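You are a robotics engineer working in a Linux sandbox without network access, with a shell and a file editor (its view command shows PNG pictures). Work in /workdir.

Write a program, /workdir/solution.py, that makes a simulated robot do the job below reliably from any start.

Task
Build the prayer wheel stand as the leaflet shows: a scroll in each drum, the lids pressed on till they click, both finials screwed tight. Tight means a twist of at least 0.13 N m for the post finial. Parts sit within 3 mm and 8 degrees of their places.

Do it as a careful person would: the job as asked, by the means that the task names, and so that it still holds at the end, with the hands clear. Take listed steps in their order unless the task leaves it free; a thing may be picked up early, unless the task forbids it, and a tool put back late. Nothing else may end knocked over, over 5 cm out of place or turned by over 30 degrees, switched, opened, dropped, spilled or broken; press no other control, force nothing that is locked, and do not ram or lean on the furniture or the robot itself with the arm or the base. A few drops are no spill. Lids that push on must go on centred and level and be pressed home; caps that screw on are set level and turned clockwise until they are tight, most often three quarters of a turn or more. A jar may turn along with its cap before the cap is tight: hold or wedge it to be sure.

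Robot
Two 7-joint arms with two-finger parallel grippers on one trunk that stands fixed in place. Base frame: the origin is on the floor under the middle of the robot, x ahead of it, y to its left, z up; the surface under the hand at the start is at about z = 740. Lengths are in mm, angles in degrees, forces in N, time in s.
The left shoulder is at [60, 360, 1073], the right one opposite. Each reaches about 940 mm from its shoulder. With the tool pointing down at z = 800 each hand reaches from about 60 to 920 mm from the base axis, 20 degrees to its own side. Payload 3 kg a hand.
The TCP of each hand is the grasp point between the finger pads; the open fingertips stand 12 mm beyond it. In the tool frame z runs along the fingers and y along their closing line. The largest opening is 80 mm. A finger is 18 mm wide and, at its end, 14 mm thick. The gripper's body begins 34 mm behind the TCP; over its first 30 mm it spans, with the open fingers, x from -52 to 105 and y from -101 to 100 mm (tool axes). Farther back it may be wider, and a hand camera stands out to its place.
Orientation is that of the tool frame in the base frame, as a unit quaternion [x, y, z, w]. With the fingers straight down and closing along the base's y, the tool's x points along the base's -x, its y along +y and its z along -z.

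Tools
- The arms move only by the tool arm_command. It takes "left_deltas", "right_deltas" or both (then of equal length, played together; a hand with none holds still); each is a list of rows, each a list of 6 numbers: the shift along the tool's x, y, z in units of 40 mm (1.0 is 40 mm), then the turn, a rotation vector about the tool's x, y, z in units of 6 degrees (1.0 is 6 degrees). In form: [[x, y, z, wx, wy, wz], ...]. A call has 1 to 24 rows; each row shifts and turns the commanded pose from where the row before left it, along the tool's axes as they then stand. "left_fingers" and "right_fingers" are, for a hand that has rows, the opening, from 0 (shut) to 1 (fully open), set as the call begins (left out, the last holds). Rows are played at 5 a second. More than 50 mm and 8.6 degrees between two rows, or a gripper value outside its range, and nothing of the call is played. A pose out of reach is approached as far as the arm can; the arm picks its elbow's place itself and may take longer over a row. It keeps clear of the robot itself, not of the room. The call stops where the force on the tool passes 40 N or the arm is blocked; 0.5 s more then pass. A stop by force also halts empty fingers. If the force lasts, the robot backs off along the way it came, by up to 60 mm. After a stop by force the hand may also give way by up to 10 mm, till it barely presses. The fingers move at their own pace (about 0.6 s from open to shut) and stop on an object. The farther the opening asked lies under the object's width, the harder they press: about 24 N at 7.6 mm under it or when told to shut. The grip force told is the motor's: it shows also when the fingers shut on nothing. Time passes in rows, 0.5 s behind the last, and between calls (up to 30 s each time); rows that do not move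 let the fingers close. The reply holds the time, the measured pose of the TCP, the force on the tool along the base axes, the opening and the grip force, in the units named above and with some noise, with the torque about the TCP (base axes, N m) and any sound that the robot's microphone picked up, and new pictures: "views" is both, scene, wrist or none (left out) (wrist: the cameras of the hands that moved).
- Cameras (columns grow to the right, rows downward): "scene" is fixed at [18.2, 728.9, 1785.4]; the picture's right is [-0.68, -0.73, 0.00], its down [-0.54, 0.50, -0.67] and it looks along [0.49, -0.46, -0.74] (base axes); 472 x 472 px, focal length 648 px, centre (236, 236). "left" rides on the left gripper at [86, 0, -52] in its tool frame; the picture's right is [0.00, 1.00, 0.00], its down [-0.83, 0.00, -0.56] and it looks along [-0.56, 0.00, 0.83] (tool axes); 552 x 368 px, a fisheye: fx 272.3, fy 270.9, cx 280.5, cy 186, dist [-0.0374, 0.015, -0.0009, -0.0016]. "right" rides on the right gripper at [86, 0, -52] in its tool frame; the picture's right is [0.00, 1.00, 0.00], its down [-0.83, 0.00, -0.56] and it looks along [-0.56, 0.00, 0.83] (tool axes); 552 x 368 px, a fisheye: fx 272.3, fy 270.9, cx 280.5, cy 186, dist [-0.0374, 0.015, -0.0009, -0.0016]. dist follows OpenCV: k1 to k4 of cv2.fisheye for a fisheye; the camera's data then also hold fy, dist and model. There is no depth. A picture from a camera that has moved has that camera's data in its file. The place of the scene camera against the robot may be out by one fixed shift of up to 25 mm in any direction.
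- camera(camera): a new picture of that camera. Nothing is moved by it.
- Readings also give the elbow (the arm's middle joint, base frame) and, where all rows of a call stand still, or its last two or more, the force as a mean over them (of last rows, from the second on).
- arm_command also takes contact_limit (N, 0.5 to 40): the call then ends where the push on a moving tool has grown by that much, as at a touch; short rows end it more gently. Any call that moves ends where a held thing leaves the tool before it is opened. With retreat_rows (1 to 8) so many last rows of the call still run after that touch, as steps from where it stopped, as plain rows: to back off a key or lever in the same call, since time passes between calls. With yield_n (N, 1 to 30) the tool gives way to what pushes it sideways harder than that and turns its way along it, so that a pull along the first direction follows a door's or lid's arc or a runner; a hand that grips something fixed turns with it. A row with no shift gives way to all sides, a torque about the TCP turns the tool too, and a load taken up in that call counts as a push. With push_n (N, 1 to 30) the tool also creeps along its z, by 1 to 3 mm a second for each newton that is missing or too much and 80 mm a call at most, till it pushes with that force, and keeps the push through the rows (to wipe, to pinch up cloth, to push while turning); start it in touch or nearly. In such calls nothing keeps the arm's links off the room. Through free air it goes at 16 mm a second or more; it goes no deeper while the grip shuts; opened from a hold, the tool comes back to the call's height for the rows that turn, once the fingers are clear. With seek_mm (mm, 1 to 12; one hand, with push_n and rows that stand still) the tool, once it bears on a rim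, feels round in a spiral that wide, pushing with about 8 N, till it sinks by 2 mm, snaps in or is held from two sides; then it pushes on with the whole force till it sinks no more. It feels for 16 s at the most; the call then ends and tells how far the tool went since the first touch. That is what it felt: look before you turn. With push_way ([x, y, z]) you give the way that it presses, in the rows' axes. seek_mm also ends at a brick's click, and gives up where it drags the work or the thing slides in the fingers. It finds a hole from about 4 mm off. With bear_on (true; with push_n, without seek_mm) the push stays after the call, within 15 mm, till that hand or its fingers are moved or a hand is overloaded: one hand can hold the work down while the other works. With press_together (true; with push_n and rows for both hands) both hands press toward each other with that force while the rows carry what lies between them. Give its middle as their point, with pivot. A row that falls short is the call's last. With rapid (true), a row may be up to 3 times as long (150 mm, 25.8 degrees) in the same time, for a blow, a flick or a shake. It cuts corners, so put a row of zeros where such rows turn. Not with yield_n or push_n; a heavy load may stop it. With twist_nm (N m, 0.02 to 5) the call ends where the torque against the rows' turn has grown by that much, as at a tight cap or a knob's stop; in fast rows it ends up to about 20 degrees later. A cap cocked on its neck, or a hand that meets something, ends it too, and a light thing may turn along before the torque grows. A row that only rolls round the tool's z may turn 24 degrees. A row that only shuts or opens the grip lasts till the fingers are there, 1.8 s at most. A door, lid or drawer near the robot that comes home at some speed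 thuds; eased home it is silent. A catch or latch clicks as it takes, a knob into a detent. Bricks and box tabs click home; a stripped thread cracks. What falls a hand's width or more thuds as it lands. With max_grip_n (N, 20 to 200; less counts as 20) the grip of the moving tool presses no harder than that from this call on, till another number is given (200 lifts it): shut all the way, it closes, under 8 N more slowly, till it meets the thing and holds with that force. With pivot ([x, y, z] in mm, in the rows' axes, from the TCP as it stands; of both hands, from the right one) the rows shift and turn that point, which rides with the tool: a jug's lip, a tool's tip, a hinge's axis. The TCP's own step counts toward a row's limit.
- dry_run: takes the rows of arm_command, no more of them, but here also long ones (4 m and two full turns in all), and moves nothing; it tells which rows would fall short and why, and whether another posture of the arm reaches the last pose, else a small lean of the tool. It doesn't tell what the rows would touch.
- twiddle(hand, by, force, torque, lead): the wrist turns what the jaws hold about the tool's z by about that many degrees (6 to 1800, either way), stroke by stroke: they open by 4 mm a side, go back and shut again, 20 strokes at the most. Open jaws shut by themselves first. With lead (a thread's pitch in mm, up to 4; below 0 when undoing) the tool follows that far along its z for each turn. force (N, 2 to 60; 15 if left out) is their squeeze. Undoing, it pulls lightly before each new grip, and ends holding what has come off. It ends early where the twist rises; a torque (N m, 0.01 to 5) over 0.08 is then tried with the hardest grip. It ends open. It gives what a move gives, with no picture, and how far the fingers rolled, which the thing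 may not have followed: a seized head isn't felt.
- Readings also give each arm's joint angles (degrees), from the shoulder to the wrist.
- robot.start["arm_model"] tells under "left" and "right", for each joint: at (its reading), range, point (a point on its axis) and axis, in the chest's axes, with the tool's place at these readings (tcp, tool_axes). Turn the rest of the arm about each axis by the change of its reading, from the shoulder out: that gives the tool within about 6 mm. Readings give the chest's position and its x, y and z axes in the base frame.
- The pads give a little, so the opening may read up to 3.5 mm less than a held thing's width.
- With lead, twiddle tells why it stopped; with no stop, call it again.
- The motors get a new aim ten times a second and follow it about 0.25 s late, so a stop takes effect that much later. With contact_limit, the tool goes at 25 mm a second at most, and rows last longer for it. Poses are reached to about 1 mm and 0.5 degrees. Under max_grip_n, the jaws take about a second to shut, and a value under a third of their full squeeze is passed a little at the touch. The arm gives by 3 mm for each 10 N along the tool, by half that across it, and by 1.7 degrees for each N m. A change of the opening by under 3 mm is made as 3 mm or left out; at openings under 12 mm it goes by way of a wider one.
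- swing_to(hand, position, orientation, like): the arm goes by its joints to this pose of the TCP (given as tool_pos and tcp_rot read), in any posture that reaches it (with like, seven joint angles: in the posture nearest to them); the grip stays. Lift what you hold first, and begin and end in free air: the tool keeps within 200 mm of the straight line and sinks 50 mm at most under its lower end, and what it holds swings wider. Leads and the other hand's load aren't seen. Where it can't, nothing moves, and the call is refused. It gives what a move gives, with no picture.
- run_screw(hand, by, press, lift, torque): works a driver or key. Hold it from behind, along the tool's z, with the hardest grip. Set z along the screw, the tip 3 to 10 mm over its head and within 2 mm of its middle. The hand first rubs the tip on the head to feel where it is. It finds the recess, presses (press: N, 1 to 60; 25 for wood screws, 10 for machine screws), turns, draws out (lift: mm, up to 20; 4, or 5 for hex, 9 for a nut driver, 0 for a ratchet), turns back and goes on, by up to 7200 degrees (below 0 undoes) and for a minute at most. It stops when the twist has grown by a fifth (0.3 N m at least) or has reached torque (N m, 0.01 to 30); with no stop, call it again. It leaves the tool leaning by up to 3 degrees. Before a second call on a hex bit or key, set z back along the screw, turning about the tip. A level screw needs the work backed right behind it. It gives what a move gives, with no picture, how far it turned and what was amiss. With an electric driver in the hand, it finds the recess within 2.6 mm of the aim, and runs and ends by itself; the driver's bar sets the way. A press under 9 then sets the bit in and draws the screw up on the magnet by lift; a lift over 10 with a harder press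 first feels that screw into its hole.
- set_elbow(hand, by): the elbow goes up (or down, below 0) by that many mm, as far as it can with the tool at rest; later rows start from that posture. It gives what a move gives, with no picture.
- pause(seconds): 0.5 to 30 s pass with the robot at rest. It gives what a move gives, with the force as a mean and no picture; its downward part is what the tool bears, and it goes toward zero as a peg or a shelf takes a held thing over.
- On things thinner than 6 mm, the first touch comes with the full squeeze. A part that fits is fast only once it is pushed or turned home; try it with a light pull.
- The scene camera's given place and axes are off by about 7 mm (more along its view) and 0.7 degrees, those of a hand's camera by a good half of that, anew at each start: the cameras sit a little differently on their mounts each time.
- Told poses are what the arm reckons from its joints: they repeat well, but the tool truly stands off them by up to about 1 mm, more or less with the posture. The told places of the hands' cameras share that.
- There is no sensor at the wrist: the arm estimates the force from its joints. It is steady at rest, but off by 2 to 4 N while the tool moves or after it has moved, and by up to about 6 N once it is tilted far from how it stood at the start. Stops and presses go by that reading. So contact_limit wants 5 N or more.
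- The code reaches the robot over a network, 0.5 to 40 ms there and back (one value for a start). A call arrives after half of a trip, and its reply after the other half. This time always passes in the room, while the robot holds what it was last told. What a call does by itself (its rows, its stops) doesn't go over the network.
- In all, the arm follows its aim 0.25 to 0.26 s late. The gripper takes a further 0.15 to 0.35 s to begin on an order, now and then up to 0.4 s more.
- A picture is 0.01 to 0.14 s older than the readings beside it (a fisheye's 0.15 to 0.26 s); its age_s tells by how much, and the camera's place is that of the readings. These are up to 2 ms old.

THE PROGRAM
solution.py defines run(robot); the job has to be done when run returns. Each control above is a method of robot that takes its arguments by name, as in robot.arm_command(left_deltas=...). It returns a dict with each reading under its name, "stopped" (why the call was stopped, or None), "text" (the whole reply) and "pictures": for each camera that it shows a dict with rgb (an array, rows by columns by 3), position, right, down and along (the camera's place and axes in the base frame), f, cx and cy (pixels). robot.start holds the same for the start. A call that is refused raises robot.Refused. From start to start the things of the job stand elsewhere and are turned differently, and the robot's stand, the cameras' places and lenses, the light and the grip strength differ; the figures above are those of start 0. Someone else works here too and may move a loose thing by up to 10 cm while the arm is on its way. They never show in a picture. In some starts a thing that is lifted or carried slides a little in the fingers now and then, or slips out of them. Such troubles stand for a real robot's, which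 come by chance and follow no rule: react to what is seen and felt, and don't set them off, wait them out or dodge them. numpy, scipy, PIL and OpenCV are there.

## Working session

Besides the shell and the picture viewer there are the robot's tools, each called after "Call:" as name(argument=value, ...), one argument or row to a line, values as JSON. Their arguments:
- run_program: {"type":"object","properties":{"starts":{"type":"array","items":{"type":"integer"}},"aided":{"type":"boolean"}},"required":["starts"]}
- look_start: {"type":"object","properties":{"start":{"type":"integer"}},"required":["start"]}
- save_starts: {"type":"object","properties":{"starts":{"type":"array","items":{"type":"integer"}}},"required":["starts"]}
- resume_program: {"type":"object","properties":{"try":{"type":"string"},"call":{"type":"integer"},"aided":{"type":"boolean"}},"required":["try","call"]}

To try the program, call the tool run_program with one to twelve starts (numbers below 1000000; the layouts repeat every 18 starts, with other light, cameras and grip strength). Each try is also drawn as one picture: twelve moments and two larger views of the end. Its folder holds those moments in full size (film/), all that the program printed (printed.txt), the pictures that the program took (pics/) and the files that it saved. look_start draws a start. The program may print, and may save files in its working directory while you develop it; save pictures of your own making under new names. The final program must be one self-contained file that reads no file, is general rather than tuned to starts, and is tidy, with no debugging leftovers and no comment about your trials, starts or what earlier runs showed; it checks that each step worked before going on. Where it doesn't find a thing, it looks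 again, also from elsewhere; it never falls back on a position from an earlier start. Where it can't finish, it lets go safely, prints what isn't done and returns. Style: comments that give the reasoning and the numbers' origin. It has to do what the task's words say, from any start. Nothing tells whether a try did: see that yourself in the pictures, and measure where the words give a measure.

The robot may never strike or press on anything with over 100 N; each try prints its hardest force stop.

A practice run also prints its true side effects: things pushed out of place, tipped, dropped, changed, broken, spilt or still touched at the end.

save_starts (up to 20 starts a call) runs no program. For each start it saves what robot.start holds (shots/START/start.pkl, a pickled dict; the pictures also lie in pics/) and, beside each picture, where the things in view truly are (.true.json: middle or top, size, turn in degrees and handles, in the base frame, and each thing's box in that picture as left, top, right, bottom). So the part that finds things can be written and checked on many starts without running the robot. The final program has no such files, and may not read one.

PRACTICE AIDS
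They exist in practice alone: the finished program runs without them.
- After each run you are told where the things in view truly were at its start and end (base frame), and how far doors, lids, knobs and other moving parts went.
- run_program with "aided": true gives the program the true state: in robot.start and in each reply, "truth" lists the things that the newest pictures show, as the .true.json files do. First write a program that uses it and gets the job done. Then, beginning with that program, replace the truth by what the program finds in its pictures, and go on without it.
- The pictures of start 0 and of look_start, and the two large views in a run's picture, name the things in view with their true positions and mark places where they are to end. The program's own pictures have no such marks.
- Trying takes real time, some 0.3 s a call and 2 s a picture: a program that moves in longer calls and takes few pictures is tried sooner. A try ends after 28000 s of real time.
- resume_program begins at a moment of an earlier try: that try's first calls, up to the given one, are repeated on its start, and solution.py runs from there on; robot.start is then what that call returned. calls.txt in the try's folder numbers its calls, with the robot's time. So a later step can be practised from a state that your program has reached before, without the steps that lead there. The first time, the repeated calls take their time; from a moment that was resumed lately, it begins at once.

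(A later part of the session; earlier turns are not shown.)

```bash
cd /workdir && cat src/40_plan.py src/50_find.py
```

```text
# ---------------------------------------------------------------- clearance and reach

def block(centre, top, radius, half=(0.0, 0.0), yaw=0.0):
    """An obstacle: an upright prism whose footprint is a box grown by a radius."""
    return np.array([centre[0], centre[1], *heading(yaw)[:2], *half, radius, top])


def gaps(points, blocks):
    """The distance of each point from each block."""
    x, y = (points[:, None, i] - blocks[:, i] for i in (0, 1))
    along = np.maximum(np.abs(x * blocks[:, 2] + y * blocks[:, 3]) - blocks[:, 4], 0)
    across = np.maximum(np.abs(y * blocks[:, 2] - x * blocks[:, 3]) - blocks[:, 5], 0)
    return np.hypot(np.maximum(np.hypot(along, across) - blocks[:, 6], 0),
                    np.maximum(points[:, None, 2] - blocks[:, 7], 0))


def shell(corners, spacing):
    """Points on the faces of a solid with eight corners."""
    corners = np.reshape(corners, (2, 2, 2, 3))
    counts = [int(np.linalg.norm(np.diff(corners, axis=i), axis=-1).max() / spacing) + 2 for i in range(3)]
    weights = [np.linspace([1, 0], [0, 1], count) for count in counts]
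    face = np.ones(counts, bool)
    face[1:-1, 1:-1, 1:-1] = False
    return np.einsum("ai,bj,ck,ijkd->abcd", *weights, corners)[face]


FINGER = np.vstack([shell(corners, 7) for corners in FINGER_BLOCKS])
CAMERA = shell(box((-14, 14), (-14, 14), (-14, 14)) @ turn("y", -34).T + [92, 0, -65], 12)
FLANGE = [44 * heading(angle) - depth * UP for angle in range(0, 360, 15) for depth in range(106, 160, 10)]
# With the gripper's body, its plug, its camera's stick and the flange's lobe, all in the tool frame.
BODY = np.vstack([CAMERA, FLANGE] + [shell(box(*spans), 12) for spans in (
    ((-24, 24), (-102, 102), (-100, -34)), ((-52, -24), (-17, 17), (-80, -42)), ((24, 80), (-10, 10), (-100, -66)),
    ((-28, 28), (30, 90), (-150, -110)))])


def wrist(hand, pose):
    """The wrist's middle lies 207 mm behind the TCP and 88 mm aside, towards the shoulder (arm_model)."""
    along = tool_axes(pose)[:, 2]
    behind = pose[:3] - 207 * along
    aside = np.cross(along, np.cross(hand.shoulder - behind, along))
    return behind, behind + 88 * aside / np.linalg.norm(aside)


def strain(hand, pose):
    """Over 0 where the arm would be too long, too short or at the end of its last joint."""
    length = np.linalg.norm(wrist(hand, pose)[1] - hand.shoulder)
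    twist = hand.side * (pose[3] - bearing(pose[:3] - hand.shoulder))
    # Upper arm and forearm span 719 mm at most; the last joint runs from -209 to 119 degrees.
    return max(length - 704, 260 - length, twist - 100, -190 - twist)


def clearance(hand, pose, opening, blocks, table):
    """The least gap round the hand. The body's gaps count 6 mm less, as it should pass wider."""
    fingers = np.vstack([FINGER + [0, width / 2, 0] for width in np.atleast_1d(opening)])
    behind, middle = wrist(hand, pose)
    forearm = middle + (hand.shoulder + 250 * UP - middle) * np.linspace(0, 0.4, 5)[:, None]
    points = np.vstack([pose[:3] + np.vstack([fingers, fingers * [1, -1, 1], BODY]) @ tool_axes(pose).T,
                        behind, (behind + middle) / 2, forearm])
    padding = np.repeat([0.0, 6.0, 55.0, 62.0], [2 * len(fingers), len(BODY), 2, 5])
    over_table = (points[:, 2] - table - padding)[2 * len(fingers):].min() + 12
    near = blocks[gaps(pose[None, :3], blocks)[0] < 330]
    return min((gaps(points, near) - padding[:, None]).min(initial=99.0), over_table)


# ---------------------------------------------------------------- finding things

class TableMap:
    """Views laid over each other on levels above the table, in cells of 2 mm."""

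    def __init__(self, views, table, low, high):
        self.views, self.table = views, table
        self.grid = level_grid(low, high, 2.0, table)
        self.wood, self.seen = self.colour("wood", 0)

    def colour(self, name, height):
        """The share of the views, the sharper ones counting more, that show this colour at each cell."""
        grid, total, weights = self.grid + height * UP, 0.0, 1e-6
        for view in self.views:
            pixels, coarseness = view.project(grid), view.coarseness(grid)
            weight = read(view.clear, pixels) * np.maximum(3.5 - coarseness, 0) ** 2 / coarseness
            total, weights = total + weight * read(view.colours[name], pixels), weights + weight
        return np.float32(total / weights), weights > 0.05

    def gaps(self, blocks, height=0):
        """Each cell's distance, at this height, from the nearest of the blocks."""
        cells = (self.grid + height * UP).reshape(-1, 3)
        return reduce(np.minimum, (gaps(cells, np.array([one]))[:, 0] for one in blocks),
                      np.full(len(cells), 999.0)).reshape(self.wood.shape)

    def match(self, image, half, radius, margin, yaws):
        """For each cell: how well a footprint there is filled and bordered, and at which yaw."""
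        span = 2 * int(np.hypot(*half) + radius + margin + 8) // 2 * 2
        cells = level_grid((-span // 2, -span // 2), (span // 2 + 1, span // 2 + 1), 2.0, 0.0)
        scores = []
        for yaw in yaws:
            gap = gaps(cells.reshape(-1, 3), block((0, 0), 0, radius, half, yaw)[None]).reshape(cells.shape[:2])
            inside, border = gap == 0, (gap > margin) & (gap < margin + 6)
            scores.append(cv2.filter2D(image, -1, inside / inside.sum() - border / border.sum()))
        return np.max(scores, axis=0), np.asarray(yaws)[np.argmax(scores, axis=0)]

    def peaks(self, scores, yaws, least, apart):
        """Yields the poses of the peaks, the best first."""
        scores = scores.copy()
        while scores.max() > least:
            cell = np.unravel_index(scores.argmax(), scores.shape)
            yield make_pose(self.grid[cell], yaws[cell])
            scores[np.linalg.norm(self.grid - self.grid[cell], axis=2) < apart] = 0

    def views_of(self, point, count=4):
        shown = [view for view in self.views if read(view.clear, view.project(point[None, None]))[0, 0] > 0]
        return sorted(shown, key=lambda view: view.coarseness(point))[:count]

    def stand(self, model, last):
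        """The base is lacquered, but once parts hide that, it only shows as a gap in the wood."""
        image = (self.colour("lacquer", BASE_TOP)[0] + self.seen - self.colour("wood", BASE_TOP)[0]) / 2
        poses = list(islice(self.peaks(*self.match(image, (148, 43), 0, 4, range(-180, 0, 5)), 0.3, 75), 14))
        fits = [fit(self.views_of(pose[:3], 6), model, pose, ways(pose, 12, 12, 0, 4))
                for pose in poses + [last] if pose is not None]
        pose, share = max(fits, key=lambda result: result[1], default=(None, 0))
        if share < 0.5:  # a base taken one axle off shows just under half of its edges
            return None
        # The leaflet draws the gold stripe in front, which tells the left end from the right.
        gold = self.colour("gold", BASE_TOP)[0]
        sides = [gold[self.gaps([block(pose[:3] + side * heading(pose[3] - 90), pose[2], 0, (135, 6), pose[3])]) == 0]
                 for side in (36, -36)]
        return pose + [0, 0, 0, 180 * (sides[1].sum() > sides[0].sum()), 0, 0]

    def leaflet(self):
        """The leaflet as a stair of blocks. It is 437 mm wide and leans back by 28 degrees."""
        paper = np.maximum(self.colour("white", 0)[0], self.colour("lacquer", 0)[0])
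        scores, yaws = self.match(np.where(self.seen, paper / 2 + (1 - self.wood) / 2, 0.5),
                                  (40, 218), 0, 3, range(-24, 25, 3))
        scores *= np.pad(blur(self.wood, 10), ((40, 0), (0, 0)))[:-40] > 0.4  # it has table before it, unlike the floor
        for pose in self.peaks(scores, yaws, 0.3, 999):
            return [block(pose[:3] + (depth - 35) * heading(pose[3]), self.table + (depth + 10) / np.tan(np.radians(28)),
                          0, (5, 222), pose[3]) for depth in range(0, 150, 10)]
        return []

    def parts(self, kinds, blocks):
        """Up to one part for each of these kinds, outside the blocks; the best fits win."""
        found = []
        on_table = blur(self.wood, 20) > 0.25
        for sort in (BEAM,), DRUMS, (SCROLL,), (LID,), (FINIAL,), (RING,):  # large ones hide small ghosts
            wanted, kind = [kind for kind in kinds if kind in sort], sort[0]
            if not wanted:
                continue
            (length, width, _), (colour, height, margin) = kind.size, kind.face
            footprint = ((length, width), 0, margin, range(-180, 0, 4)) if kind.long else ((0, 0), width - 1, margin, [0])
            scores, yaws = self.match(self.colour(colour, height)[0], *footprint)
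            scores *= on_table & (self.gaps(blocks + [part.block for part in found]) > 0.7 * width)
            spots = islice(self.peaks(scores, yaws, 0.4, length + width), len(wanted) + 3)
            fits = [identify(self.views_of(spot[:3]), kind, spot) for spot in spots]
            for part in sorted(filter(None, fits), key=lambda part: -part.share):
                part.kind = drum_colour(self.views, part) if sort is DRUMS else kind
                if part.kind in wanted and all(np.linalg.norm(part.middle - other.middle) > width for other in found):
                    wanted.remove(part.kind)
                    found.append(part)
        return found

    def fallen(self, kind, blocks, screens):
        """A part that has fallen may lie at any slant and on other things, so it is sought at all heights."""
        radius, heights, scores = kind.size[1], range(6, 130, 8), []
        on_table = blur(np.float32(self.bare(blocks)), 20) > 0.5
        for height in heights:
            gap = np.minimum(self.gaps(blocks, height), height)
            blobs = self.match(self.colour(kind.coat, height)[0], (0, 0), 0.7 * radius, 0.5 * radius, [0])[0]
            scores.append(blobs * (on_table & (gap > 0.4 * radius) & (gap < 1.6 * radius)))
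        for *spot, height, _, _ in islice(self.peaks(np.max(scores, 0), np.take(heights, np.argmax(scores, 0)),
                                                     0.25, 2 * radius), 4):
            middle = np.array(spot) + height * UP
            if part := identify_fallen(self.views_of(middle, 5), kind, middle, screens, self.table):
                return part
        return None

    def bare(self, blocks):
        return (blur(self.wood, 3) > 0.35) | (self.gaps(blocks) < 30)

    def room(self, blocks):
        """Each cell's distance from where the table ends or something unknown stands."""
        return 2 * cv2.distanceTransform(np.pad(np.uint8(self.bare(blocks)), 1), cv2.DIST_L2, 5)[1:-1, 1:-1]


def ways(pose, along, across, up, yaw=0.0, lean=0.0, roll=0.0):
    """The steps that a fit may take from a pose; those of size 0 are left out."""
    steps = np.diag(np.array([along, across, up, yaw, lean, roll], float))
    steps[:, :3] = steps[:, :3] @ turn("z", pose[3]).T
    return steps[steps.any(axis=1)]


def fit(views, model, pose, steps, screens=()):
    return refine(views, model, search(views, model, pose, steps, screens)[0], steps, screens)


def resting(kind, middle, yaw, lean, table):
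    pose = make_pose(at_height(middle, table + kind.foot_height(lean)), yaw, lean)
    pose[:2] -= axes_of(pose)[:2, 2] * 0.35 * kind.size[2]
    return pose


def identify(views, kind, spot):
    """The part that a blob of colour at this spot is. A finial shows the same blob however it lies."""
    poses = [spot]
    if kind is FINIAL:
        poses += [resting(kind, spot[:3], yaw, lean, spot[2]) for lean in kind.rests for yaw in range(0, 360, 30)]
        poses = [max((search(views[:3], kind.model, pose, ways(pose, 6, 6, 0, 18 * (pose[4] > 0)))
                      for pose in poses), key=lambda result: result[1])[0]]
    return measure(views, Part(kind, poses[0]), 6)


def identify_fallen(views, kind, middle, screens, table):
    """The part with its middle near this point, at whichever slant fits best."""
    model = [(shape, offset - kind.size[2] / 2 * UP) for shape, offset in kind.model]
    poses = [make_pose(middle, yaw, lean) for lean in range(0, 181, 30) for yaw in range(0, 360, 30 if lean % 180 else 360)]
    for count, used, span, slant in (6, 3, 9, 17), (2, 5, 4, 12), (1, 5, 2, 6):
        results = [search(views[:used], model, pose, ways(pose, span, span, span, 0, slant, slant), screens) for pose in poses]
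        poses = [pose for pose, _ in sorted(results, key=lambda result: -result[1])[:count]]
    pose = refine(views, model, poses[0], ways(poses[0], 2, 2, 2, 0, 6, 6), screens)[0]
    axis = axes_of(pose)[:, 2]
    lean = np.degrees(np.arccos(axis[2])) * (axis[2] < 0.98)
    pose = make_pose(pose[:3] - kind.size[2] / 2 * axis, bearing(-axis), lean)
    if pose[2] < table + kind.foot_height(lean) + 3:
        pose[2] = table + kind.foot_height(lean)
    return measure(views, Part(kind, pose), 2, screens)


def measure(views, part, span, screens=(), rise=0):
    """The part fitted anew within that span and rise of its pose, or None if the views don't show it there."""
    turning = 4 if part.kind.long else 2 * span if part.lying else 0
    pose, share = fit(views, part.kind.model, part.pose, ways(part.pose, span, span, rise, turning), screens)
    part = Part(part.kind, pose, share)
    # True parts show two thirds of their edges or more; shadows and clutter seldom show over half.
    return part if share > 0.52 and covered(views, part) > 0.45 else None


def covered(views, part):
    """The share of the part's face, or of its body if it lies, that has the colour it should have."""
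    (length, width, _), (colour, height, _) = part.kind.size, part.kind.face
    angles = np.linspace(0, 2 * np.pi, 24)
    points = np.c_[0.7 * length * np.cos(angles), 0.7 * width * np.sin(angles), np.full(24, height)]
    points = (part.pose[:3] + points @ axes_of(part.pose).T)[None]
    colour, shown, right = part.kind.coat if part.lying else colour, 1e-6, 0.0
    for view in views:
        pixels = view.project(points)
        clear = read(view.clear, pixels)
        shown, right = shown + clear.sum(), right + (clear * read(view.colours[colour], pixels)).sum()
    return right / shown


def drum_colour(views, drum):
    """Votes on the band round the drum's middle, where that faces a camera."""
    votes, axes = np.zeros(3), axes_of(drum.pose)
    normals = np.array([heading(angle) for angle in range(0, 360, 10) for _ in range(3)]) @ axes.T
    points = drum.pose[:3] + 26 * normals + np.resize([19, 25, 31], len(normals))[:, None] * axes[:, 2]
    for view in views:
        rays, pixels = view.origin - points, view.project(points[None])
        red, yellow, light = read(view.tone, pixels)[0].T
        facing = (rays * normals).sum(1) > 0.3 * np.linalg.norm(rays, axis=1)
        usable = facing & (read(view.clear, pixels)[0] > 0.99) & (view.coarseness(points) < 3) & (light < -0.4)
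        votes += [(usable & band).sum() for band in
                  ((yellow < -0.2) & (red < 0.15), (yellow > 0.1) & (red > 0.4), (yellow > 0.15) & (red < -0.08))]
    return DRUMS[votes.argmax()] if votes.max() > 4 else None
```

```bash
cd /workdir && cat src/60_bench.py
```

```text
# ---------------------------------------------------------------- planning

LEANS = (0, -10, 10, -20, 20, -30, 30, -40, -50)  # beyond these the camera or the gripper's plug meets the table


@dataclass
class Grip:
    """A hand's hold on a part: the part's pose counted from the hand's, in the hand's axes."""
    hand: Hand
    kind: Kind
    hold: np.ndarray
    width: float
    opening: float

    def part_at(self, pose):
        return Part(self.kind, np.r_[pose[:3] + axes_of(pose) @ self.hold[:3], pose[3:] + self.hold[3:]])

    def pose_for(self, goal):
        pose = goal - np.r_[0, 0, 0, self.hold[3:]]
        pose[:3] -= axes_of(pose) @ self.hold[:3]
        return pose

    @property
    def firm(self):
        """The pads give by up to 3.5 mm."""
        return self.hand.opening > self.width - 5


def solids(parts):
    return [solid for part in parts for solid in placed(part.kind.model, part.pose)]


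def tip_depth(lean):
    """How far the fingers' lowest corner lies under the TCP."""
    return 12 * np.cos(np.radians(lean)) + 9.5 * abs(np.sin(np.radians(lean)))


def yaws_for(hand, point, yaw, step):
    """The yaws, in such steps from this one, that lie near the wrist's range; the easiest first."""
    easy = bearing(point - hand.shoulder) - 40 * hand.side
    return sorted(easy + wrap(yaw - easy + np.arange(0, 360, step)), key=lambda yaw: abs(yaw - easy))


@dataclass
class Pick:
    """A way to take a part. Along counts from the beam's middle; askew, a lying part is pinched anyhow."""
    part: Part
    hand: Hand
    yaw: float
    lean: float = 0.0
    along: float = 0.0
    askew: bool = False

    @property
    def pose(self):
        """The pads' middle, 3 mm beyond the TCP, comes over the part's axis."""
        kind = self.part.kind
        yaw = self.yaw + wrap(self.part.pose[3] - self.yaw, 180) * (kind.long or self.part.lying and not self.askew)
        pose = make_pose(self.part.point((0.47 if self.askew else 0.39) * kind.size[2]) + self.along * heading(yaw),
                         yaw, self.lean)
        pose[:3] -= 3 * tool_axes(pose)[:, 2]
        floor = self.part.pose[2] - kind.foot_height(self.part.pose[4])
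        tips = max(1.5, self.part.width - 33) if self.part.lying else kind.tips  # the gripper's body passes over it
        return at_height(pose, floor + tips + tip_depth(self.lean))

    @property
    def opening(self):
        part = self.part
        return min((np.hypot(part.width / 2, part.kind.size[2]) if self.askew else part.width) + 14, 80)

    def grip(self, pose):
        """The pads turn the part their way and centre it, so its pose is written with the hand's yaw."""
        part = self.part
        lean = part.pose[4] * (-1) ** round((pose[3] - part.pose[3]) / 180)
        offset = (part.pose - pose)[:3] @ axes_of(pose) * [1, 0, 1]
        return Grip(self.hand, part.kind, np.r_[offset, 0, lean - pose[4], -pose[5]], part.width, self.opening)


class Bench:
    """What is known to be on the table, and the plans that follow from it."""

    def __init__(self, hands):
        self.hands, self.table, self.done = hands, 740.0, 0
        self.stand = self.grid = self.room = None
        self.leaflet, self.loose, self.reserved = [], [], []

    @property
    def front(self):
        """The way across the base towards the robot."""
        return -heading(wrap(self.stand[3] + 90, 180))

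    def seat(self, kind, at):
        return Part(kind, shifted(self.stand, at * heading(self.stand[3]) + kind.seat * UP))

    @property
    def mounted(self):
        return [self.seat(*step) for step in STEPS[:self.done]]

    @property
    def missing(self):
        kinds = [kind for kind, _ in STEPS[self.done:]]
        for part in self.loose:
            kinds.remove(part.kind)
        return kinds

    @property
    def model(self):
        """The stand as far as it is built."""
        return STAND + [(shape, offset + [at, 0, kind.seat]) for kind, at in STEPS[:self.done] for shape, offset in kind.model]

    def blocks(self, without=None):
        if self.stand is None:
            return [block((600, 0), self.table + 50, 2000)]
        foot, yaw = self.stand[:3], self.stand[3]
        pins = [block(foot + at * heading(yaw), foot[2] + height, radius) for places, height, radius in
                ((AXLES, AXLE_TIP, 2.5), (POSTS, POST_TOP, 11), (POSTS, STUD_TIP, 2.7)) for at in places]
        parts = [part.block for part in self.mounted + self.loose if part is not without]
        return [block(foot, foot[2] + BASE_TOP, 0, (150, 45), yaw)] + pins + parts + self.leaflet

    def screens(self, without=None):
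        """The solids that may hide a part."""
        return placed(self.model, self.stand) + solids(part for part in self.loose if part is not without)

    def gap(self, hand, pose, opening, blocks):
        """The room that the hand has in this pose; little reach to spare counts as little room."""
        spare = 3 - strain(hand, pose) / 2
        if any((np.abs(pose - failed) < [40, 40, 150, 30, 5, 5]).all() for failed in hand.out_of_reach):
            spare = min(spare, 2)
        return spare if spare < 0 else min(spare, clearance(hand, pose, opening, np.array(blocks), self.table))

    def mounting_yaw(self, hand, seat):
        """The gripper's wide body has to lie across the base, or it would meet the posts."""
        pose = Pick(seat, hand, 0).pose
        return next((yaw for yaw in yaws_for(hand, pose[:3], seat.pose[3], 180)
                     if strain(hand, make_pose(pose[:3], yaw)) <= 0), None)

    def mounter(self, kind, at):
        """A hand that reaches this place, and its yaw there."""
        for hand in self.hands:
            if (yaw := self.mounting_yaw(hand, self.seat(kind, at))) is not None:
                return hand, yaw
        raise Trouble("the base is out of reach")

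    def picks(self, part, hands, leans, least):
        """Yields free ways to take the part, the plainest first."""
        blocks = self.blocks(part)
        for askew, lean, hand in product((False, True)[:1 + part.lying], leans, hands):
            any_yaw = askew or not (part.lying or part.kind.long)
            along = 136 * -np.sign(lean) if part.kind.long else 0  # a hand leans outwards, or it would meet the beam
            best, widest = None, least
            for yaw in yaws_for(hand, part.middle, part.pose[3], 5 if any_yaw else 180):
                pick = Pick(part, hand, yaw, lean, along, askew)
                gap = self.gap(hand, pick.pose, pick.opening, blocks)
                if gap >= least and not any_yaw:
                    yield pick
                elif gap >= widest:
                    best, widest = pick, gap
                    if gap > 12:
                        break
            if best:
                yield best

    def spots(self, part):
        """Places on the table, far from other things and from its edge, yet near the part and the stand."""
        grid, room = self.grid[::5, ::5].reshape(-1, 3), self.room[::5, ::5].ravel()
        free = gaps(grid, np.array(self.blocks(part) + self.reserved)).min(1) - part.kind.size[1]
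        way = np.linalg.norm(grid - part.middle, axis=1) + np.linalg.norm(grid - self.stand[:3], axis=1)
        usable = (free > 20) & (room > 50)
        merits = (np.minimum(free, 80) + np.minimum(room, 130) - 0.15 * way)[usable]
        grid = grid[usable]
        while len(grid):
            spot = grid[merits.argmax()]
            yield spot
            apart = np.linalg.norm(grid - spot, axis=1) > 35
            grid, merits = grid[apart], merits[apart]

    def landings(self, grip, part, lean, spots):
        """Ways to set a held part down with the hand at this lean: the hand's pose, and the part as it will rest."""
        hand, kind, blocks = grip.hand, grip.kind, self.blocks(part)
        tilt = lean + grip.hold[4]
        for spot in spots:
            for yaw in yaws_for(hand, spot, self.stand[3], 30):
                goal = make_pose(spot + kind.foot_height(tilt) * UP, yaw, tilt)
                pose = grip.pose_for(goal)
                pose[2] = max(pose[2], self.table + 1 + tip_depth(lean))
                rest = kind.settled(goal, self.table)
                if self.gap(hand, pose, grip.opening, blocks) >= 8 and self.fits(rest, blocks):
                    yield pose, rest
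                    if not (rest.lying or kind.long):
                        break

    def room_at(self, points):
        cells = np.round((points - self.grid[0, 0])[:, :2] / 2).astype(int)
        return self.room[tuple(np.clip(cells, 0, np.array(self.room.shape) - 1).T)].min()

    def fits(self, part, blocks):
        return self.room_at(part.hull) > 20 and gaps(part.hull, np.array(blocks + self.reserved)).min() > 12

    def plan(self, part, relays, least):
        """The next pick, and where to set the part down, if it can be mounted after so many set-downs.

        A part is set down to pass it to the other hand, to get it out of a corner, or to stand it up."""
        if relays == 0:
            seat = self.seat(*STEPS[self.done])
            hands = [hand for hand in self.hands if not part.lying and self.mounting_yaw(hand, seat) is not None]
            return next(((pick, None) for pick in self.picks(part, hands, [0], least)), None)
        righting = part.lying and (relays == 1 or abs(part.pose[4]) > 150)  # upside down, it takes two turns
        spots = list(islice(self.spots(part), 60))
        for pick in self.picks(part, self.hands, (30, -50, 20, -40) if righting else LEANS, least):
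            grip = pick.grip(pick.pose)
            # The wrist can't turn a lying part quite upright, but far enough for it to fall onto its foot.
            lean = np.clip(-grip.hold[4], min(LEANS), max(LEANS)) if righting else pick.lean
            if righting and (pick.askew or relays == 1 and abs(lean + grip.hold[4]) > part.kind.rights):
                continue
            for pose, rest in self.landings(grip, part, lean, spots):
                if self.later(part, rest).plan(rest, relays - 1, 10):
                    return pick, pose
        return None

    def later(self, part, rest):
        """The bench when the part's turn has come, with the part resting so."""
        bench = copy(self)
        bench.done = [kind for kind, _ in STEPS].index(part.kind, self.done)
        kinds = [kind for kind, _ in STEPS[bench.done:]]
        bench.loose = [rest] + [other for other in self.loose if other is not part and other.kind in kinds]
        return bench

    def reserve(self, shift):
        """Keeps the way free for such a shift of the base, and tells which parts are in it."""
        self.reserved = [block(self.stand[:3] + share * shift, self.table + BASE_TOP, 0, (150, 45), self.stand[3])
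                         for share in (0.25, 0.5, 0.75, 1)]
        return [part for part in self.loose if gaps(part.hull, np.array(self.reserved)).min() < 8]

    def freeing_shift(self):
        """If the base alone keeps the hands from a part behind it: a shift of the base that lets one through."""
        def walled_in(part, shift):
            bench = copy(self)
            bench.stand, bench.loose = shifted(self.stand, shift), []
            return not any(bench.picks(part, self.hands, LEANS, 3))

        def possible(shift):
            bench = copy(self)
            return (self.room_at(self.seat(BEAM, 0).hull + shift) > 50
                    and all(bench.first_move([part], 1, 3) for part in bench.reserve(shift)))

        shifts = [far * heading(bearing(self.front) + angle) for far in (70, 110) for angle in (0, -45, 45, -90, 90)]
        return next((shift for part in self.loose if walled_in(part, 0) for shift in shifts
                     if not walled_in(part, shift) and possible(shift)), None)

    def first_move(self, parts, fewest, least):
        """The first move of the plan with the fewest set-downs, for any of these parts."""
        return next(filter(None, (self.plan(part, relays, least) for relays in range(fewest, 3) for part in parts)), None)

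    def next_move(self):
        """The pick and set-down that the present step needs next; no set-down means mounting."""
        kind = STEPS[self.done][0]
        parts, others = ([part for part in self.loose if (part.kind is kind) == own] for own in (True, False))
        # The stand grows as it is built, so what it would wall in is taken out beforehand.
        trapped = [part for part in others if not any(self.later(part, part).picks(part, self.hands, LEANS, 6))]
        near = [other for other in others if any(np.linalg.norm(other.middle - part.middle) < 130 for part in parts)]
        for choice in (trapped, 1, 3), (parts, 0, 3), (near, 1, 3), (parts, 0, 0):
            if move := self.first_move(*choice):
                return move
        raise Trouble(f"no {kind.name} can be taken")

    def route(self, hand, goal, opening, grip):
        """Up, across and down, as low as is safe: a part that slips out should not fall far.

        The fingers may open or shut on the way, so nothing may pass between them either."""
        blocks = np.array(self.blocks() + [block((600, 0), self.table + 50, 2000)])  # parts may have been moved
        for height in range(800, 1021, 10):
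            start, end = (at_height(pose, max(pose[2], height)) for pose in (hand.aim, goal))
            count = int(np.linalg.norm((end - start)[:3]) / 20 + np.abs(end - start)[3:].sum() / 6) + 2
            if all(clearance(hand, pose, (0, opening / 2, opening), blocks, self.table) > 10
                   and not (grip and gaps(grip.part_at(pose).hull, blocks).min() < 10)
                   for pose in np.linspace(start, end, count)):
                return [start, end, goal]
        raise Trouble(f"the {hand.name} hand has no free way")
```

```bash
cd /workdir && cat src/70_job.py src/90_main.py; cat build.sh; cat dev/wrap.py
```

```text
# ---------------------------------------------------------------- the job

# Where the hands look from, as (x, y, z, yaw, lean). These views cover what the arms can reach, differ
# in height and slant as the calibration needs, and keep over the posts and before the leaflet.
SURVEY = {"right": [(590, -130, 990, 0, 0), (700, -100, 960, 90, 0), (700, -330, 930, 90, 0), (620, -330, 900, 45, -30),
                    (600, -200, 970, 0, 0), (600, -380, 950, 0, 0), (600, -280, 890, 0, 25), (620, -200, 930, -75, 0),
                    (600, -280, 890, 0, -30)],
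          "left": [(590, 130, 990, 0, 0), (700, 300, 960, -90, 0), (720, 540, 930, -90, 0), (640, 560, 900, -45, -30),
                   (600, 400, 970, 0, 0), (600, 600, 950, 0, 0), (600, 480, 890, 0, 25), (620, 420, 930, 75, 0),
                   (600, 480, 890, 0, -30)]}
WORKSPACE = (340, -560), (1060, 840)
# A hand waits here, out of the other's way, with these joint angles; they keep the elbow over the arm.
PARK, PARK_JOINTS = (600, 600, 980), [-24, 15, 0, 117, 0, 48, -24]


class Job:
    def __init__(self, robot):
        self.robot = robot
        self.hands = [Hand(robot, name) for name in ("left", "right")]
        self.bench = Bench(self.hands)
        self.grip, self.first_view, self.surveys = None, None, 0

    # Moving

    def go(self, hand, goal, opening=None):
        """Each leg is a call of its own, so that no corner is cut."""
        route = self.bench.route(hand, goal, max(hand.opening, opening or 0), self.grip)
        for pose, step, fingers in zip(route, (25, 40, 20), (None, opening, None)):
            if np.abs(pose - hand.aim).max() > 1 or fingers:
                hand.move(pose, step=step, opening=fingers)
            if self.grip and self.grip.hand is hand and not self.grip.firm:
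                raise Trouble(f"the {self.grip.kind.name} has slipped out")

    def park(self, hand):
        goal = make_pose(np.multiply(PARK, (1, hand.side, 1)), 0)
        if np.abs(hand.aim - goal).max() > 10:
            self.go(hand, goal)
        if abs(hand.joints[2]) > 25:
            hand.follow(self.robot.swing_to(hand=hand.name, position=goal[:3].tolist(), like=PARK_JOINTS,
                                            orientation=Rotation.from_matrix(tool_axes(goal)).as_quat().tolist()))

    def travel(self, hand, goal, opening=None):
        """The arms work one at a time. An upper arm that has twisted round loses reach, so it is set right first."""
        self.park(self.hands[hand is self.hands[0]])
        if abs(hand.joints[2]) > 60 and not self.grip:
            self.park(hand)
        self.go(hand, goal, opening)

    # Looking

    def view_from(self, hand, pose):
        """A picture from this pose, or from as much nearer to the shoulder as reach and clearance ask."""
        poses = (shifted(pose, share * (hand.shoulder - pose[:3])) for share in np.arange(0, 0.6, 0.02))
        blocks = self.bench.blocks()
        self.travel(hand, next((pose for pose in poses if self.bench.gap(hand, pose, 80, blocks) > 12), hand.aim), 80)
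        return hand.look()

    def survey(self):
        """Finds everything anew. Each survey looks from other places than the one before."""
        bench, views, tables = self.bench, [], []
        shift = min(self.surveys, 1) * 45 * heading(137.5 * self.surveys)
        self.surveys += 1
        for hand in reversed(self.hands):
            own = [self.view_from(hand, shifted(make_pose(spot[:3], *spot[3:]), shift)) for spot in SURVEY[hand.name]]
            if bench.stand is None:
                hand.mount, table = calibrate(own)
                tables.append(table)
            views += own
        bench.table = np.mean(tables or bench.table)
        scene = TableMap(views, bench.table, *WORKSPACE)
        stand = scene.stand(bench.model, bench.stand)
        if stand is None:
            raise Trouble("the base is not seen")
        bench.stand, bench.leaflet, bench.loose, bench.reserved = stand, bench.leaflet or scene.leaflet(), [], []
        bench.loose = scene.parts(bench.missing, bench.blocks())
        bench.grid, bench.room = scene.grid, scene.room([one for one in bench.blocks() if one[5] < 200])

    def search(self, hand, point):
        """Looks round a place for parts that are not where they were, and all over the table if need be."""
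        bench, easy = self.bench, yaws_for(hand, point, 0, 1)[0]
        yaws = sorted(easy + np.array([-110, 0, 110]), reverse=hand.aim[3] > easy)
        views = [self.view_from(hand, make_pose(at_height(point, bench.table + 140), yaw)) for yaw in yaws]
        bench.loose += TableMap(views, bench.table, point - 180, point + 180).parts(bench.missing, bench.blocks())
        if bench.missing:
            self.survey()

    def locate_stand(self, views, *placed_parts):
        """The base is loose and slides at 3 N, so it is measured anew whenever it matters.

        Past a held part only one end of it may show, which tells its place but hardly its turn."""
        bench, grip = self.bench, self.grip
        held = [grip.part_at(shifted(view.pose, side * axes_of(view.pose)[:, 1]))  # widened, to keep its edges out
                for view in views for side in (-2.5, 2.5) if grip]
        screens = solids([*bench.mounted, *bench.loose, *placed_parts, *held])
        near, far = (fit(views, STAND, bench.stand, ways(bench.stand, span, span, 0, turning), screens)
                     for span, turning in ((3, 0.2 if grip else 1.5), (20, 7)))
        pose, share = far if far[1] > near[1] + 0.12 else near
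        if share < 0.42:  # it shows half of its edges or more; chance gives about a third
            raise Trouble("the base is not where it was")
        bench.stand = pose

    def watch_grip(self, view):
        """A part may slide down or swing between the pads; one picture tells that, but not much finer."""
        grip = self.grip
        part = grip.part_at(view.pose)
        swing = grip.part_at(view.pose + [0, 0, 0, 0, 3, 0]).pose - part.pose
        pose, share = fit([view], grip.kind.model, part.pose, np.vstack([ways(part.pose, 0, 0.5, 12), swing]))
        change = pose - part.pose
        if share > 0.45 and (abs(change[2]) > 1.5 or abs(change[4]) > (0.5 if grip.kind.long else 4)):
            grip.hold += np.r_[change[:3] @ axes_of(view.pose), change[3:]]

    def seated(self, hand, kind, at):
        """Whether the part is seen in its place: from the front, where the whole stand shows, or from above."""
        bench, seat = self.bench, self.bench.seat(kind, at)
        height = bench.table + max(STUD_TIP, kind.seat + kind.size[2]) + 30
        for point, yaw in (((seat.pose + bench.stand)[:3] / 2, bearing(-bench.front)),
                           (seat.pose[:3], bench.mounting_yaw(hand, seat))):
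            view = self.view_from(hand, make_pose(at_height(point, height), yaw))
            self.locate_stand([view], seat)
            seat = bench.seat(kind, at)
            part = measure([view], seat, 1, bench.screens(), rise=3)
            # A ring's height shows poorly from above, but its drum's will tell.
            if part and (kind is RING or abs(part.pose[2] - seat.pose[2]) < 3):
                return True
        return False

    # Handling

    def take(self, pick):
        """Takes the part; False if it was not there, and the plan has to be made anew."""
        bench, hand, part = self.bench, pick.hand, pick.part
        self.travel(hand, shifted(pick.pose, 50 * UP), pick.opening)
        views = [hand.look()]
        if seen := measure(views, part, 8, bench.screens(part)):
            moved, part.pose = np.abs(seen.pose - part.pose).max() > 2.5, seen.pose
            if moved and bench.gap(hand, pick.pose, pick.opening, bench.blocks(part)) < 1.5:
                return False
            hand.move(shifted(pick.pose, 45 * UP))
            hand.lower(pick.pose)
            if hand.pose[2] < pick.pose[2] + 3:
                hand.fingers(0)
        bench.loose.remove(part)
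        grip = pick.grip(hand.pose)
        if not (seen and grip.firm and hand.opening < pick.opening - 2):
            hand.fingers(pick.opening)
            self.search(hand, part.middle)
            return False
        self.grip, self.first_view = grip, views[0]
        return True

    def gauge_grip(self):
        """How the part sits in the hand, while the table still gives its height."""
        grip = self.grip
        view, pose = grip.hand.look(), grip.part_at(grip.hand.pose).pose
        pose = refine([self.first_view, view], grip.kind.model, pose, ways(pose, 2, 1, 0.7, grip.kind.long))[0]
        pose = refine([view], grip.kind.model, pose, ways(pose, 1, 1, 0, grip.kind.long))[0]
        grip.hold = np.r_[(pose - view.pose)[:3] @ axes_of(view.pose), (pose - view.pose)[3:]]

    def let_go(self):
        grip, self.grip = self.grip, None
        grip.hand.fingers(grip.opening - 4)

    def set_down(self, pose):
        grip = self.grip
        self.travel(grip.hand, shifted(pose, 25 * UP))
        grip.hand.lower(pose)
        self.bench.loose.append(grip.kind.settled(grip.part_at(grip.hand.pose).pose, self.bench.table))
        self.let_go()

    def shift_base(self, shift):
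        """Clears the base's new place, and carries it there by its middle axle, on which it hangs level."""
        bench = self.bench
        for _ in range(12):
            if not (move := bench.first_move(bench.reserve(shift), 1, 3)):
                break
            if self.take(move[0]):
                self.set_down(move[1])
        if bench.reserve(shift):
            raise Trouble("there is no room to shift the base")
        hand, yaw = bench.mounter(RING, 0.0)
        self.locate_stand([self.view_from(hand, make_pose(bench.stand[:3] + (STUD_TIP + 30) * UP, bearing(-bench.front)))])
        hold = make_pose(bench.stand[:3] + AXLE_TIP * UP, yaw)
        self.travel(hand, shifted(hold, 30 * UP), 24)
        hand.lower(hold)
        hand.fingers(0)
        hand.play([shifted(hold, 7 * UP), shifted(hold, 7 * UP + shift), shifted(hold, shift)], step=4, contact_limit=15)
        hand.fingers(24)
        bench.stand = shifted(bench.stand, (hand.pose - hold)[:3] * [1, 1, 0])
        self.survey()

    def fetch(self):
        """Ends with the next part held from straight above, by a hand that reaches its place."""
        for _ in range(16):
            pick, landing = self.bench.next_move()
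            if self.take(pick):
                if landing is None:
                    return self.gauge_grip()
                self.set_down(landing)
        raise Trouble("it does not get into the hand")

    def thread(self, at):
        """Lowers the held part over its pin, as far as its seat or the gripper allows."""
        bench, grip = self.bench, self.grip
        hand, kind = grip.hand, grip.kind
        yaw = bench.mounting_yaw(hand, bench.seat(kind, at))

        def over(height):
            seat = bench.seat(kind, at).pose
            return grip.pose_for(make_pose(seat[:3] + (height - kind.seat) * UP, yaw + wrap(seat[3] - yaw, 180)))

        def level():
            return grip.part_at(hand.pose).pose[2] - bench.stand[2]

        for _ in range(3):
            # From straight above the pins hide each other, and the beam hides the base.
            aside = 60 * bench.front - 80 * kind.long * heading(yaw)
            self.travel(hand, shifted(over(kind.pin + 30), aside))
            views = [hand.look()]
            self.watch_grip(views[0])
            self.locate_stand(views)
            self.travel(hand, over(kind.pin + 26))
            hand.lower(over(kind.pin + 6))
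            views.append(hand.look())
            self.watch_grip(views[1])
            self.locate_stand(views)
            hand.move(over(kind.pin + 4))
            blocks = bench.blocks()
            lowest = next(height for height in np.arange(kind.seat, kind.pin + 4)
                          if clearance(hand, over(height), grip.opening, np.array(blocks), bench.table) > 0.5)
            hand.lower(over(lowest - 1))
            home = lowest + (7.5 if kind is FINIAL else 3.5)  # a finial stays up on its thread, by 6 mm
            if level() > home:
                hand.push(6, seek_mm=4 if level() > kind.pin - 4 else 2)  # once on its pin, it has little play
                hand.lower(at_height(hand.aim, min(hand.aim[2], over(lowest - 1)[2])))
            if not grip.firm:
                break
            if level() < home:
                return
        raise Trouble(f"the {kind.name} does not go over its pin")

    def press_lid(self, hand):
        """Lids take up to about 25 N. One that was home already bears the last push without a sound."""
        for force in (12, 18, 24, 30, 35):
            if hand.push(force):
                return

    def screw_finial(self, hand):
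        """The thread has a pitch of 1 mm and takes six turns. The wrist's reading runs about 0.04 N m
        ahead of the twist that stays in the thread, so the last stroke asks for well over 0.13."""
        for torque, strokes in ((0.17, (1080,) * 4), (0.22, (40,))):
            for by in strokes:
                hand.follow(self.robot.twiddle(hand=hand.name, by=by, force=20, torque=torque, lead=1.0))
                if hand.reply["stopped"]:
                    break
            if torque < 0.2 and "twist" not in (hand.reply["stopped"] or ""):
                raise Trouble("the finial does not get tight")

    def grip_in_place(self, hand, kind, at):
        seat = self.bench.seat(kind, at)
        pick = Pick(seat, hand, self.bench.mounting_yaw(hand, seat))
        self.travel(hand, shifted(pick.pose, 50 * UP), pick.opening)
        hand.lower(pick.pose)
        hand.fingers(0)
        self.grip = pick.grip(pick.pose)
        if not self.grip.firm:
            raise Trouble(f"the {kind.name} is not between the fingers")

    def put_away(self):
        """Sets down what is held, on a free spot of the table."""
        if grip := self.grip:
            if grip.firm:
                part = grip.part_at(grip.hand.pose)
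                for pose, _ in self.bench.landings(grip, part, grip.hand.aim[4], self.bench.spots(part)):
                    return self.set_down(pose)
            self.let_go()

    def do_step(self, kind, at, again):
        bench = self.bench
        if again or bench.stand is None:
            self.put_away()
            self.survey()
        if bench.done == 0 and (shift := bench.freeing_shift()) is not None:
            self.shift_base(shift)
        hand, _ = bench.mounter(kind, at)
        if again and kind in bench.missing and self.seated(hand, kind, at):
            if kind not in (LID, FINIAL):
                return
            self.grip_in_place(hand, kind, at)
        else:
            self.fetch()
            self.thread(at)
        hand = self.grip.hand
        if kind is LID:
            self.press_lid(hand)
        if kind is FINIAL:
            self.screw_finial(hand)
        self.let_go()
        if not self.seated(hand, kind, at):
            raise Trouble(f"the {kind.name} is not seen in its place")

    def build(self):
        bench, failures = self.bench, 0
        while bench.done < len(STEPS) and failures < 5:
            kind, at = STEPS[bench.done]
            try:
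                self.do_step(kind, at, failures > 0)
            except (Trouble, self.robot.Refused) as trouble:
                failures += 1
                print(f"Trouble with the {kind.name}: {trouble}.")
            else:
                bench.done, failures = bench.done + 1, 0
                print(f"Mounted the {kind.name}.")

    def finish(self):
        for action in (self.put_away, *(partial(self.park, hand) for hand in self.hands),
                       *(partial(self.go, hand, hand.home) for hand in self.hands)):
            try:
                action()
            except (Trouble, self.robot.Refused) as trouble:
                print(f"While clearing the hands: {trouble}.")
        rest = [kind.name for kind, _ in STEPS[self.bench.done:]]
        print("Not mounted: " + ", ".join(rest) + "." if rest else "The stand is built.")


def run(robot):
    job = Job(robot)
    try:
        job.build()
    finally:
        job.finish()
#!/bin/bash
# ./build.sh            final program;  ./build.sh full|survey   with the dev wrapper
cd /workdir; cat src/*.py > solution.py
if [ -n "$1" ]; then cat dev/wrap.py >> solution.py; echo "MODE='$1'" >> solution.py; fi
python3 -c "exec(open('solution.py').read())" && wc -l solution.py


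# ======== dev wrapper
import pickle,time,traceback
np.set_printoptions(suppress=True,linewidth=200,precision=1)
LOG=[]; CALLS=[0]; TAG=['']
KIND={'shell bearing ring':RING,'blue prayer drum':DRUMS[0],'red prayer drum':DRUMS[1],'green prayer drum':DRUMS[2],'mantra scroll':SCROLL,'drum lid':LID,'top beam':BEAM,'post finial':FINIAL}
def F(a,n=1): return '['+' '.join(f'{x:.{n}f}' for x in a)+']'
_print=print; TR=[]
def T(*a): TR.append(' '.join(map(str,a)))
def P(*a): T(f'#{CALLS[0]:<4d}',*a)
def print(*a):
    P('>>',*a)
    if not a[0].startswith('Mounted'): _print(f'#{CALLS[0]}',a[0][:150])
class Proxy:
    def __init__(s,r): s.r=r; s.start=r.start; s.Refused=r.Refused
    def __getattr__(s,n):
        f=getattr(s.r,n)
        def g(**k):
            CALLS[0]+=1; r=f(**k); h='left' if 'left_deltas' in k or k.get('hand')=='left' else 'right'
            if r['stopped'] or r.get('heard') or 'push_n' in k or n in('twiddle','swing_to'):
                P('   ',n,{a:b for a,b in k.items() if 'deltas' not in a},F(r[h+'_tool_pos']),'F',F(r[h+'_force']),'op',r[h+'_opening'],{a:str(b)[:110] for a,b in r.items() if b and not a.startswith(('left','right','chest')) and a not in('pictures','text','truth','time') and 'stopped in' not in a})
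            return r
        return g
_look=Hand.look
def look(s):
    v=_look(s); p=dict(v.picture); p['rgb']=cv2.imencode('.webp',np.asarray(p['rgb'],np.uint8),[cv2.IMWRITE_WEBP_QUALITY,97])[1]
    v.idx=len(LOG); v.truth=s.reply.get('truth',[]); j=JOB[0]
    LOG.append(dict(call=CALLS[0],tag=TAG[0],hand=s.name,pic=p,pose=v.pose,opening=v.opening,truth=v.truth,mount=s.mount,done=j.bench.done,stand=j.bench.stand,hold=j.grip and j.grip.hold.copy(),kind=j.grip and j.grip.kind.name,loose=[(q.kind.name,q.pose.copy()) for q in j.bench.loose])); return v
Hand.look=look
def terr(view,part):
    c=[np.array(t['centre'])-part.middle for t in getattr(view,'truth',[]) if KIND.get(t['name']) is part.kind]
    return 'true-est '+F(min(c,key=np.linalg.norm)) if c else ''
def traced(name,before=None,after=None):
    f=getattr(Job,name)
    def g(s,*a,**k):
        old=TAG[0]; TAG[0]=name; b=before(s,*a) if before else None
        try: r=f(s,*a,**k)
        finally: TAG[0]=old
        if after: after(s,r,b,*a)
        return r
    setattr(Job,name,g)
traced('survey',None,lambda s,r,b:P('survey: table',round(s.bench.table,2),'stand',F(s.bench.stand[:4]),'leaf',F(s.bench.leaflet[0][:4]) if s.bench.leaflet else None,'missing',[k.name for k in s.bench.missing],'mounts',[F(h.mount,2) for h in s.hands]))
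traced('search',lambda s,h,p:P('SEARCH',F(p)),lambda s,r,b,h,p:P('  near:',[(q.kind.name,F(q.pose,0)) for q in s.bench.loose if np.linalg.norm(q.middle-p)<200],'missing',[k.name for k in s.bench.missing]))
traced('take',lambda s,k:P('take',k.part.kind.name,F(k.part.pose[:5]),k.hand.name,F(k.pose[3:5],0),k.along or '','t',round(k.hand.reply['time'])),lambda s,r,b,k:P('  taken' if r else '  NOT TAKEN','op',k.hand.opening,'miss',F((k.hand.pose-k.pose)[:4]),'j',F(k.hand.joints,0)))
traced('shift_base',lambda s,d:P('SHIFT BASE',F(d)))
traced('set_down',None,lambda s,r,b,p:P('  set down',F(p),'as',F(s.bench.loose[-1].pose[:5])))
traced('gauge_grip',lambda s:s.grip.hold.copy(),lambda s,r,b:P('  hold',F(s.grip.hold),'change',F(s.grip.hold-b)))
traced('watch_grip',lambda s,v:s.grip.hold.copy(),lambda s,r,b,v:P('  held',terr(v,s.grip.part_at(v.pose)),'SLID '+F(s.grip.hold-b) if np.any(s.grip.hold!=b) else ''))
traced('locate_stand',lambda s,v,*a:s.bench.stand.copy(),lambda s,r,b,v,*a:P('  stand',F(s.bench.stand[:4],2),'change',F((s.bench.stand-b)[:4]),[t['centre'] for t in v[-1].truth if 'base' in t['name']] or ''))
traced('thread',None,lambda s,r,b,at:P('  threaded: off seat',F((s.grip.part_at(s.grip.hand.pose).pose-s.bench.seat(s.grip.kind,at).pose)[:4]),'F',s.grip.hand.reply[s.grip.hand.name+'_force']))
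traced('seated',None,lambda s,r,b,h,k,at:P('  seated' if r else '  NOT SEATED'))
_fit=fit; LAST=[0]
def fit(*a,**k):
    r=_fit(*a,**k); LAST[0]=r
    if TAG[0] in('locate_stand','watch_grip'): T(f'         ({TAG[0]} share {r[1]:.2f} d{F((r[0]-a[2])[:5])} pic {a[0][-1].idx})')
    return r
_measure=measure
def measure(views,part,span,screens=(),rise=0):
    r=_measure(views,part,span,screens,rise)
    if TAG[0] in('take','seated'):
        q=Part(part.kind,LAST[0][0]); P('  measure pic',views[0].idx,'ok' if r else 'NONE',f'share {LAST[0][1]:.2f} cov {covered(views,q):.2f}','d',F((q.pose-part.pose)[:4]),terr(views[0],q))
    return r
_screw=Job.screw_finial
def screw(s,hand):
    _screw(s,hand)
    if MODE=='undo':
        for tq in (0.13,0.15,0.17,0.19,0.21):
            hand.follow(s.robot.twiddle(hand=hand.name,by=-10,force=20,torque=tq))
            if not hand.reply['stopped']: break
        P('UNDO came loose at',tq); _screw(s,hand)
Job.screw_finial=screw
JOB=[None]
def mess(job,robot):
    b=job.bench; job.survey(); dice=np.random.default_rng(int(abs(b.stand[0]*1000+b.stand[1]*77))); built=b.stand[0]>725 or b.stand[1]>225
    if built:
        for kind,at in STEPS[:6]: job.do_step(kind,at,False); b.done+=1
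    kinds=[SCROLL,LID,SCROLL,LID,LID] if built else [DRUMS[0],RING,DRUMS[1],SCROLL,LID,DRUMS[2],RING]
    spots=dice.permutation(np.linspace(-130,130,len(kinds)))
    for kind,at in zip(kinds,spots):
        try:
            hand,yaw=b.mounter(kind,at)
            for _ in range(3):
                pick=next((k for p in b.loose if p.kind is kind and not p.lying for k in b.picks(p,[hand],[0],3)),None)
                if pick is None or job.take(pick): break
            if not job.grip: continue
            g=job.grip; across=dice.choice([15,30,45,52,58]); goal=g.pose_for(make_pose(b.stand[:3]+at*heading(b.stand[3])+across*b.front+146*UP,yaw))
            job.travel(hand,shifted(goal,40*b.front)); hand.play([goal],opening=g.opening,rest=4,views='wrist'); job.grip=None
            P('DROP',kind.name,round(at),across,hand.reply.get('heard'))
        except Trouble as e: P('Trouble',e); job.grip=None
    P('MESS survey from pic',len(LOG)); job.survey(); job.finish()
def dump():
    j=JOB[0]; pickle.dump(dict(log=LOG,mounts={h.name:h.mount for h in j.hands},table=j.bench.table),open('log2.pkl','wb'))
def run(robot):
    job=JOB[0]=Job(Proxy(robot)); t0=time.time()
    try:
        if MODE=='survey': job.survey()
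        elif MODE=='mess': mess(job,robot)
        else:
            try: job.build()
            finally: job.finish()
    finally:
        dump(); P('real',round(time.time()-t0),'s; pics',len(LOG)); open('trace.txt','w').write('\n'.join(TR)+'\n')
```

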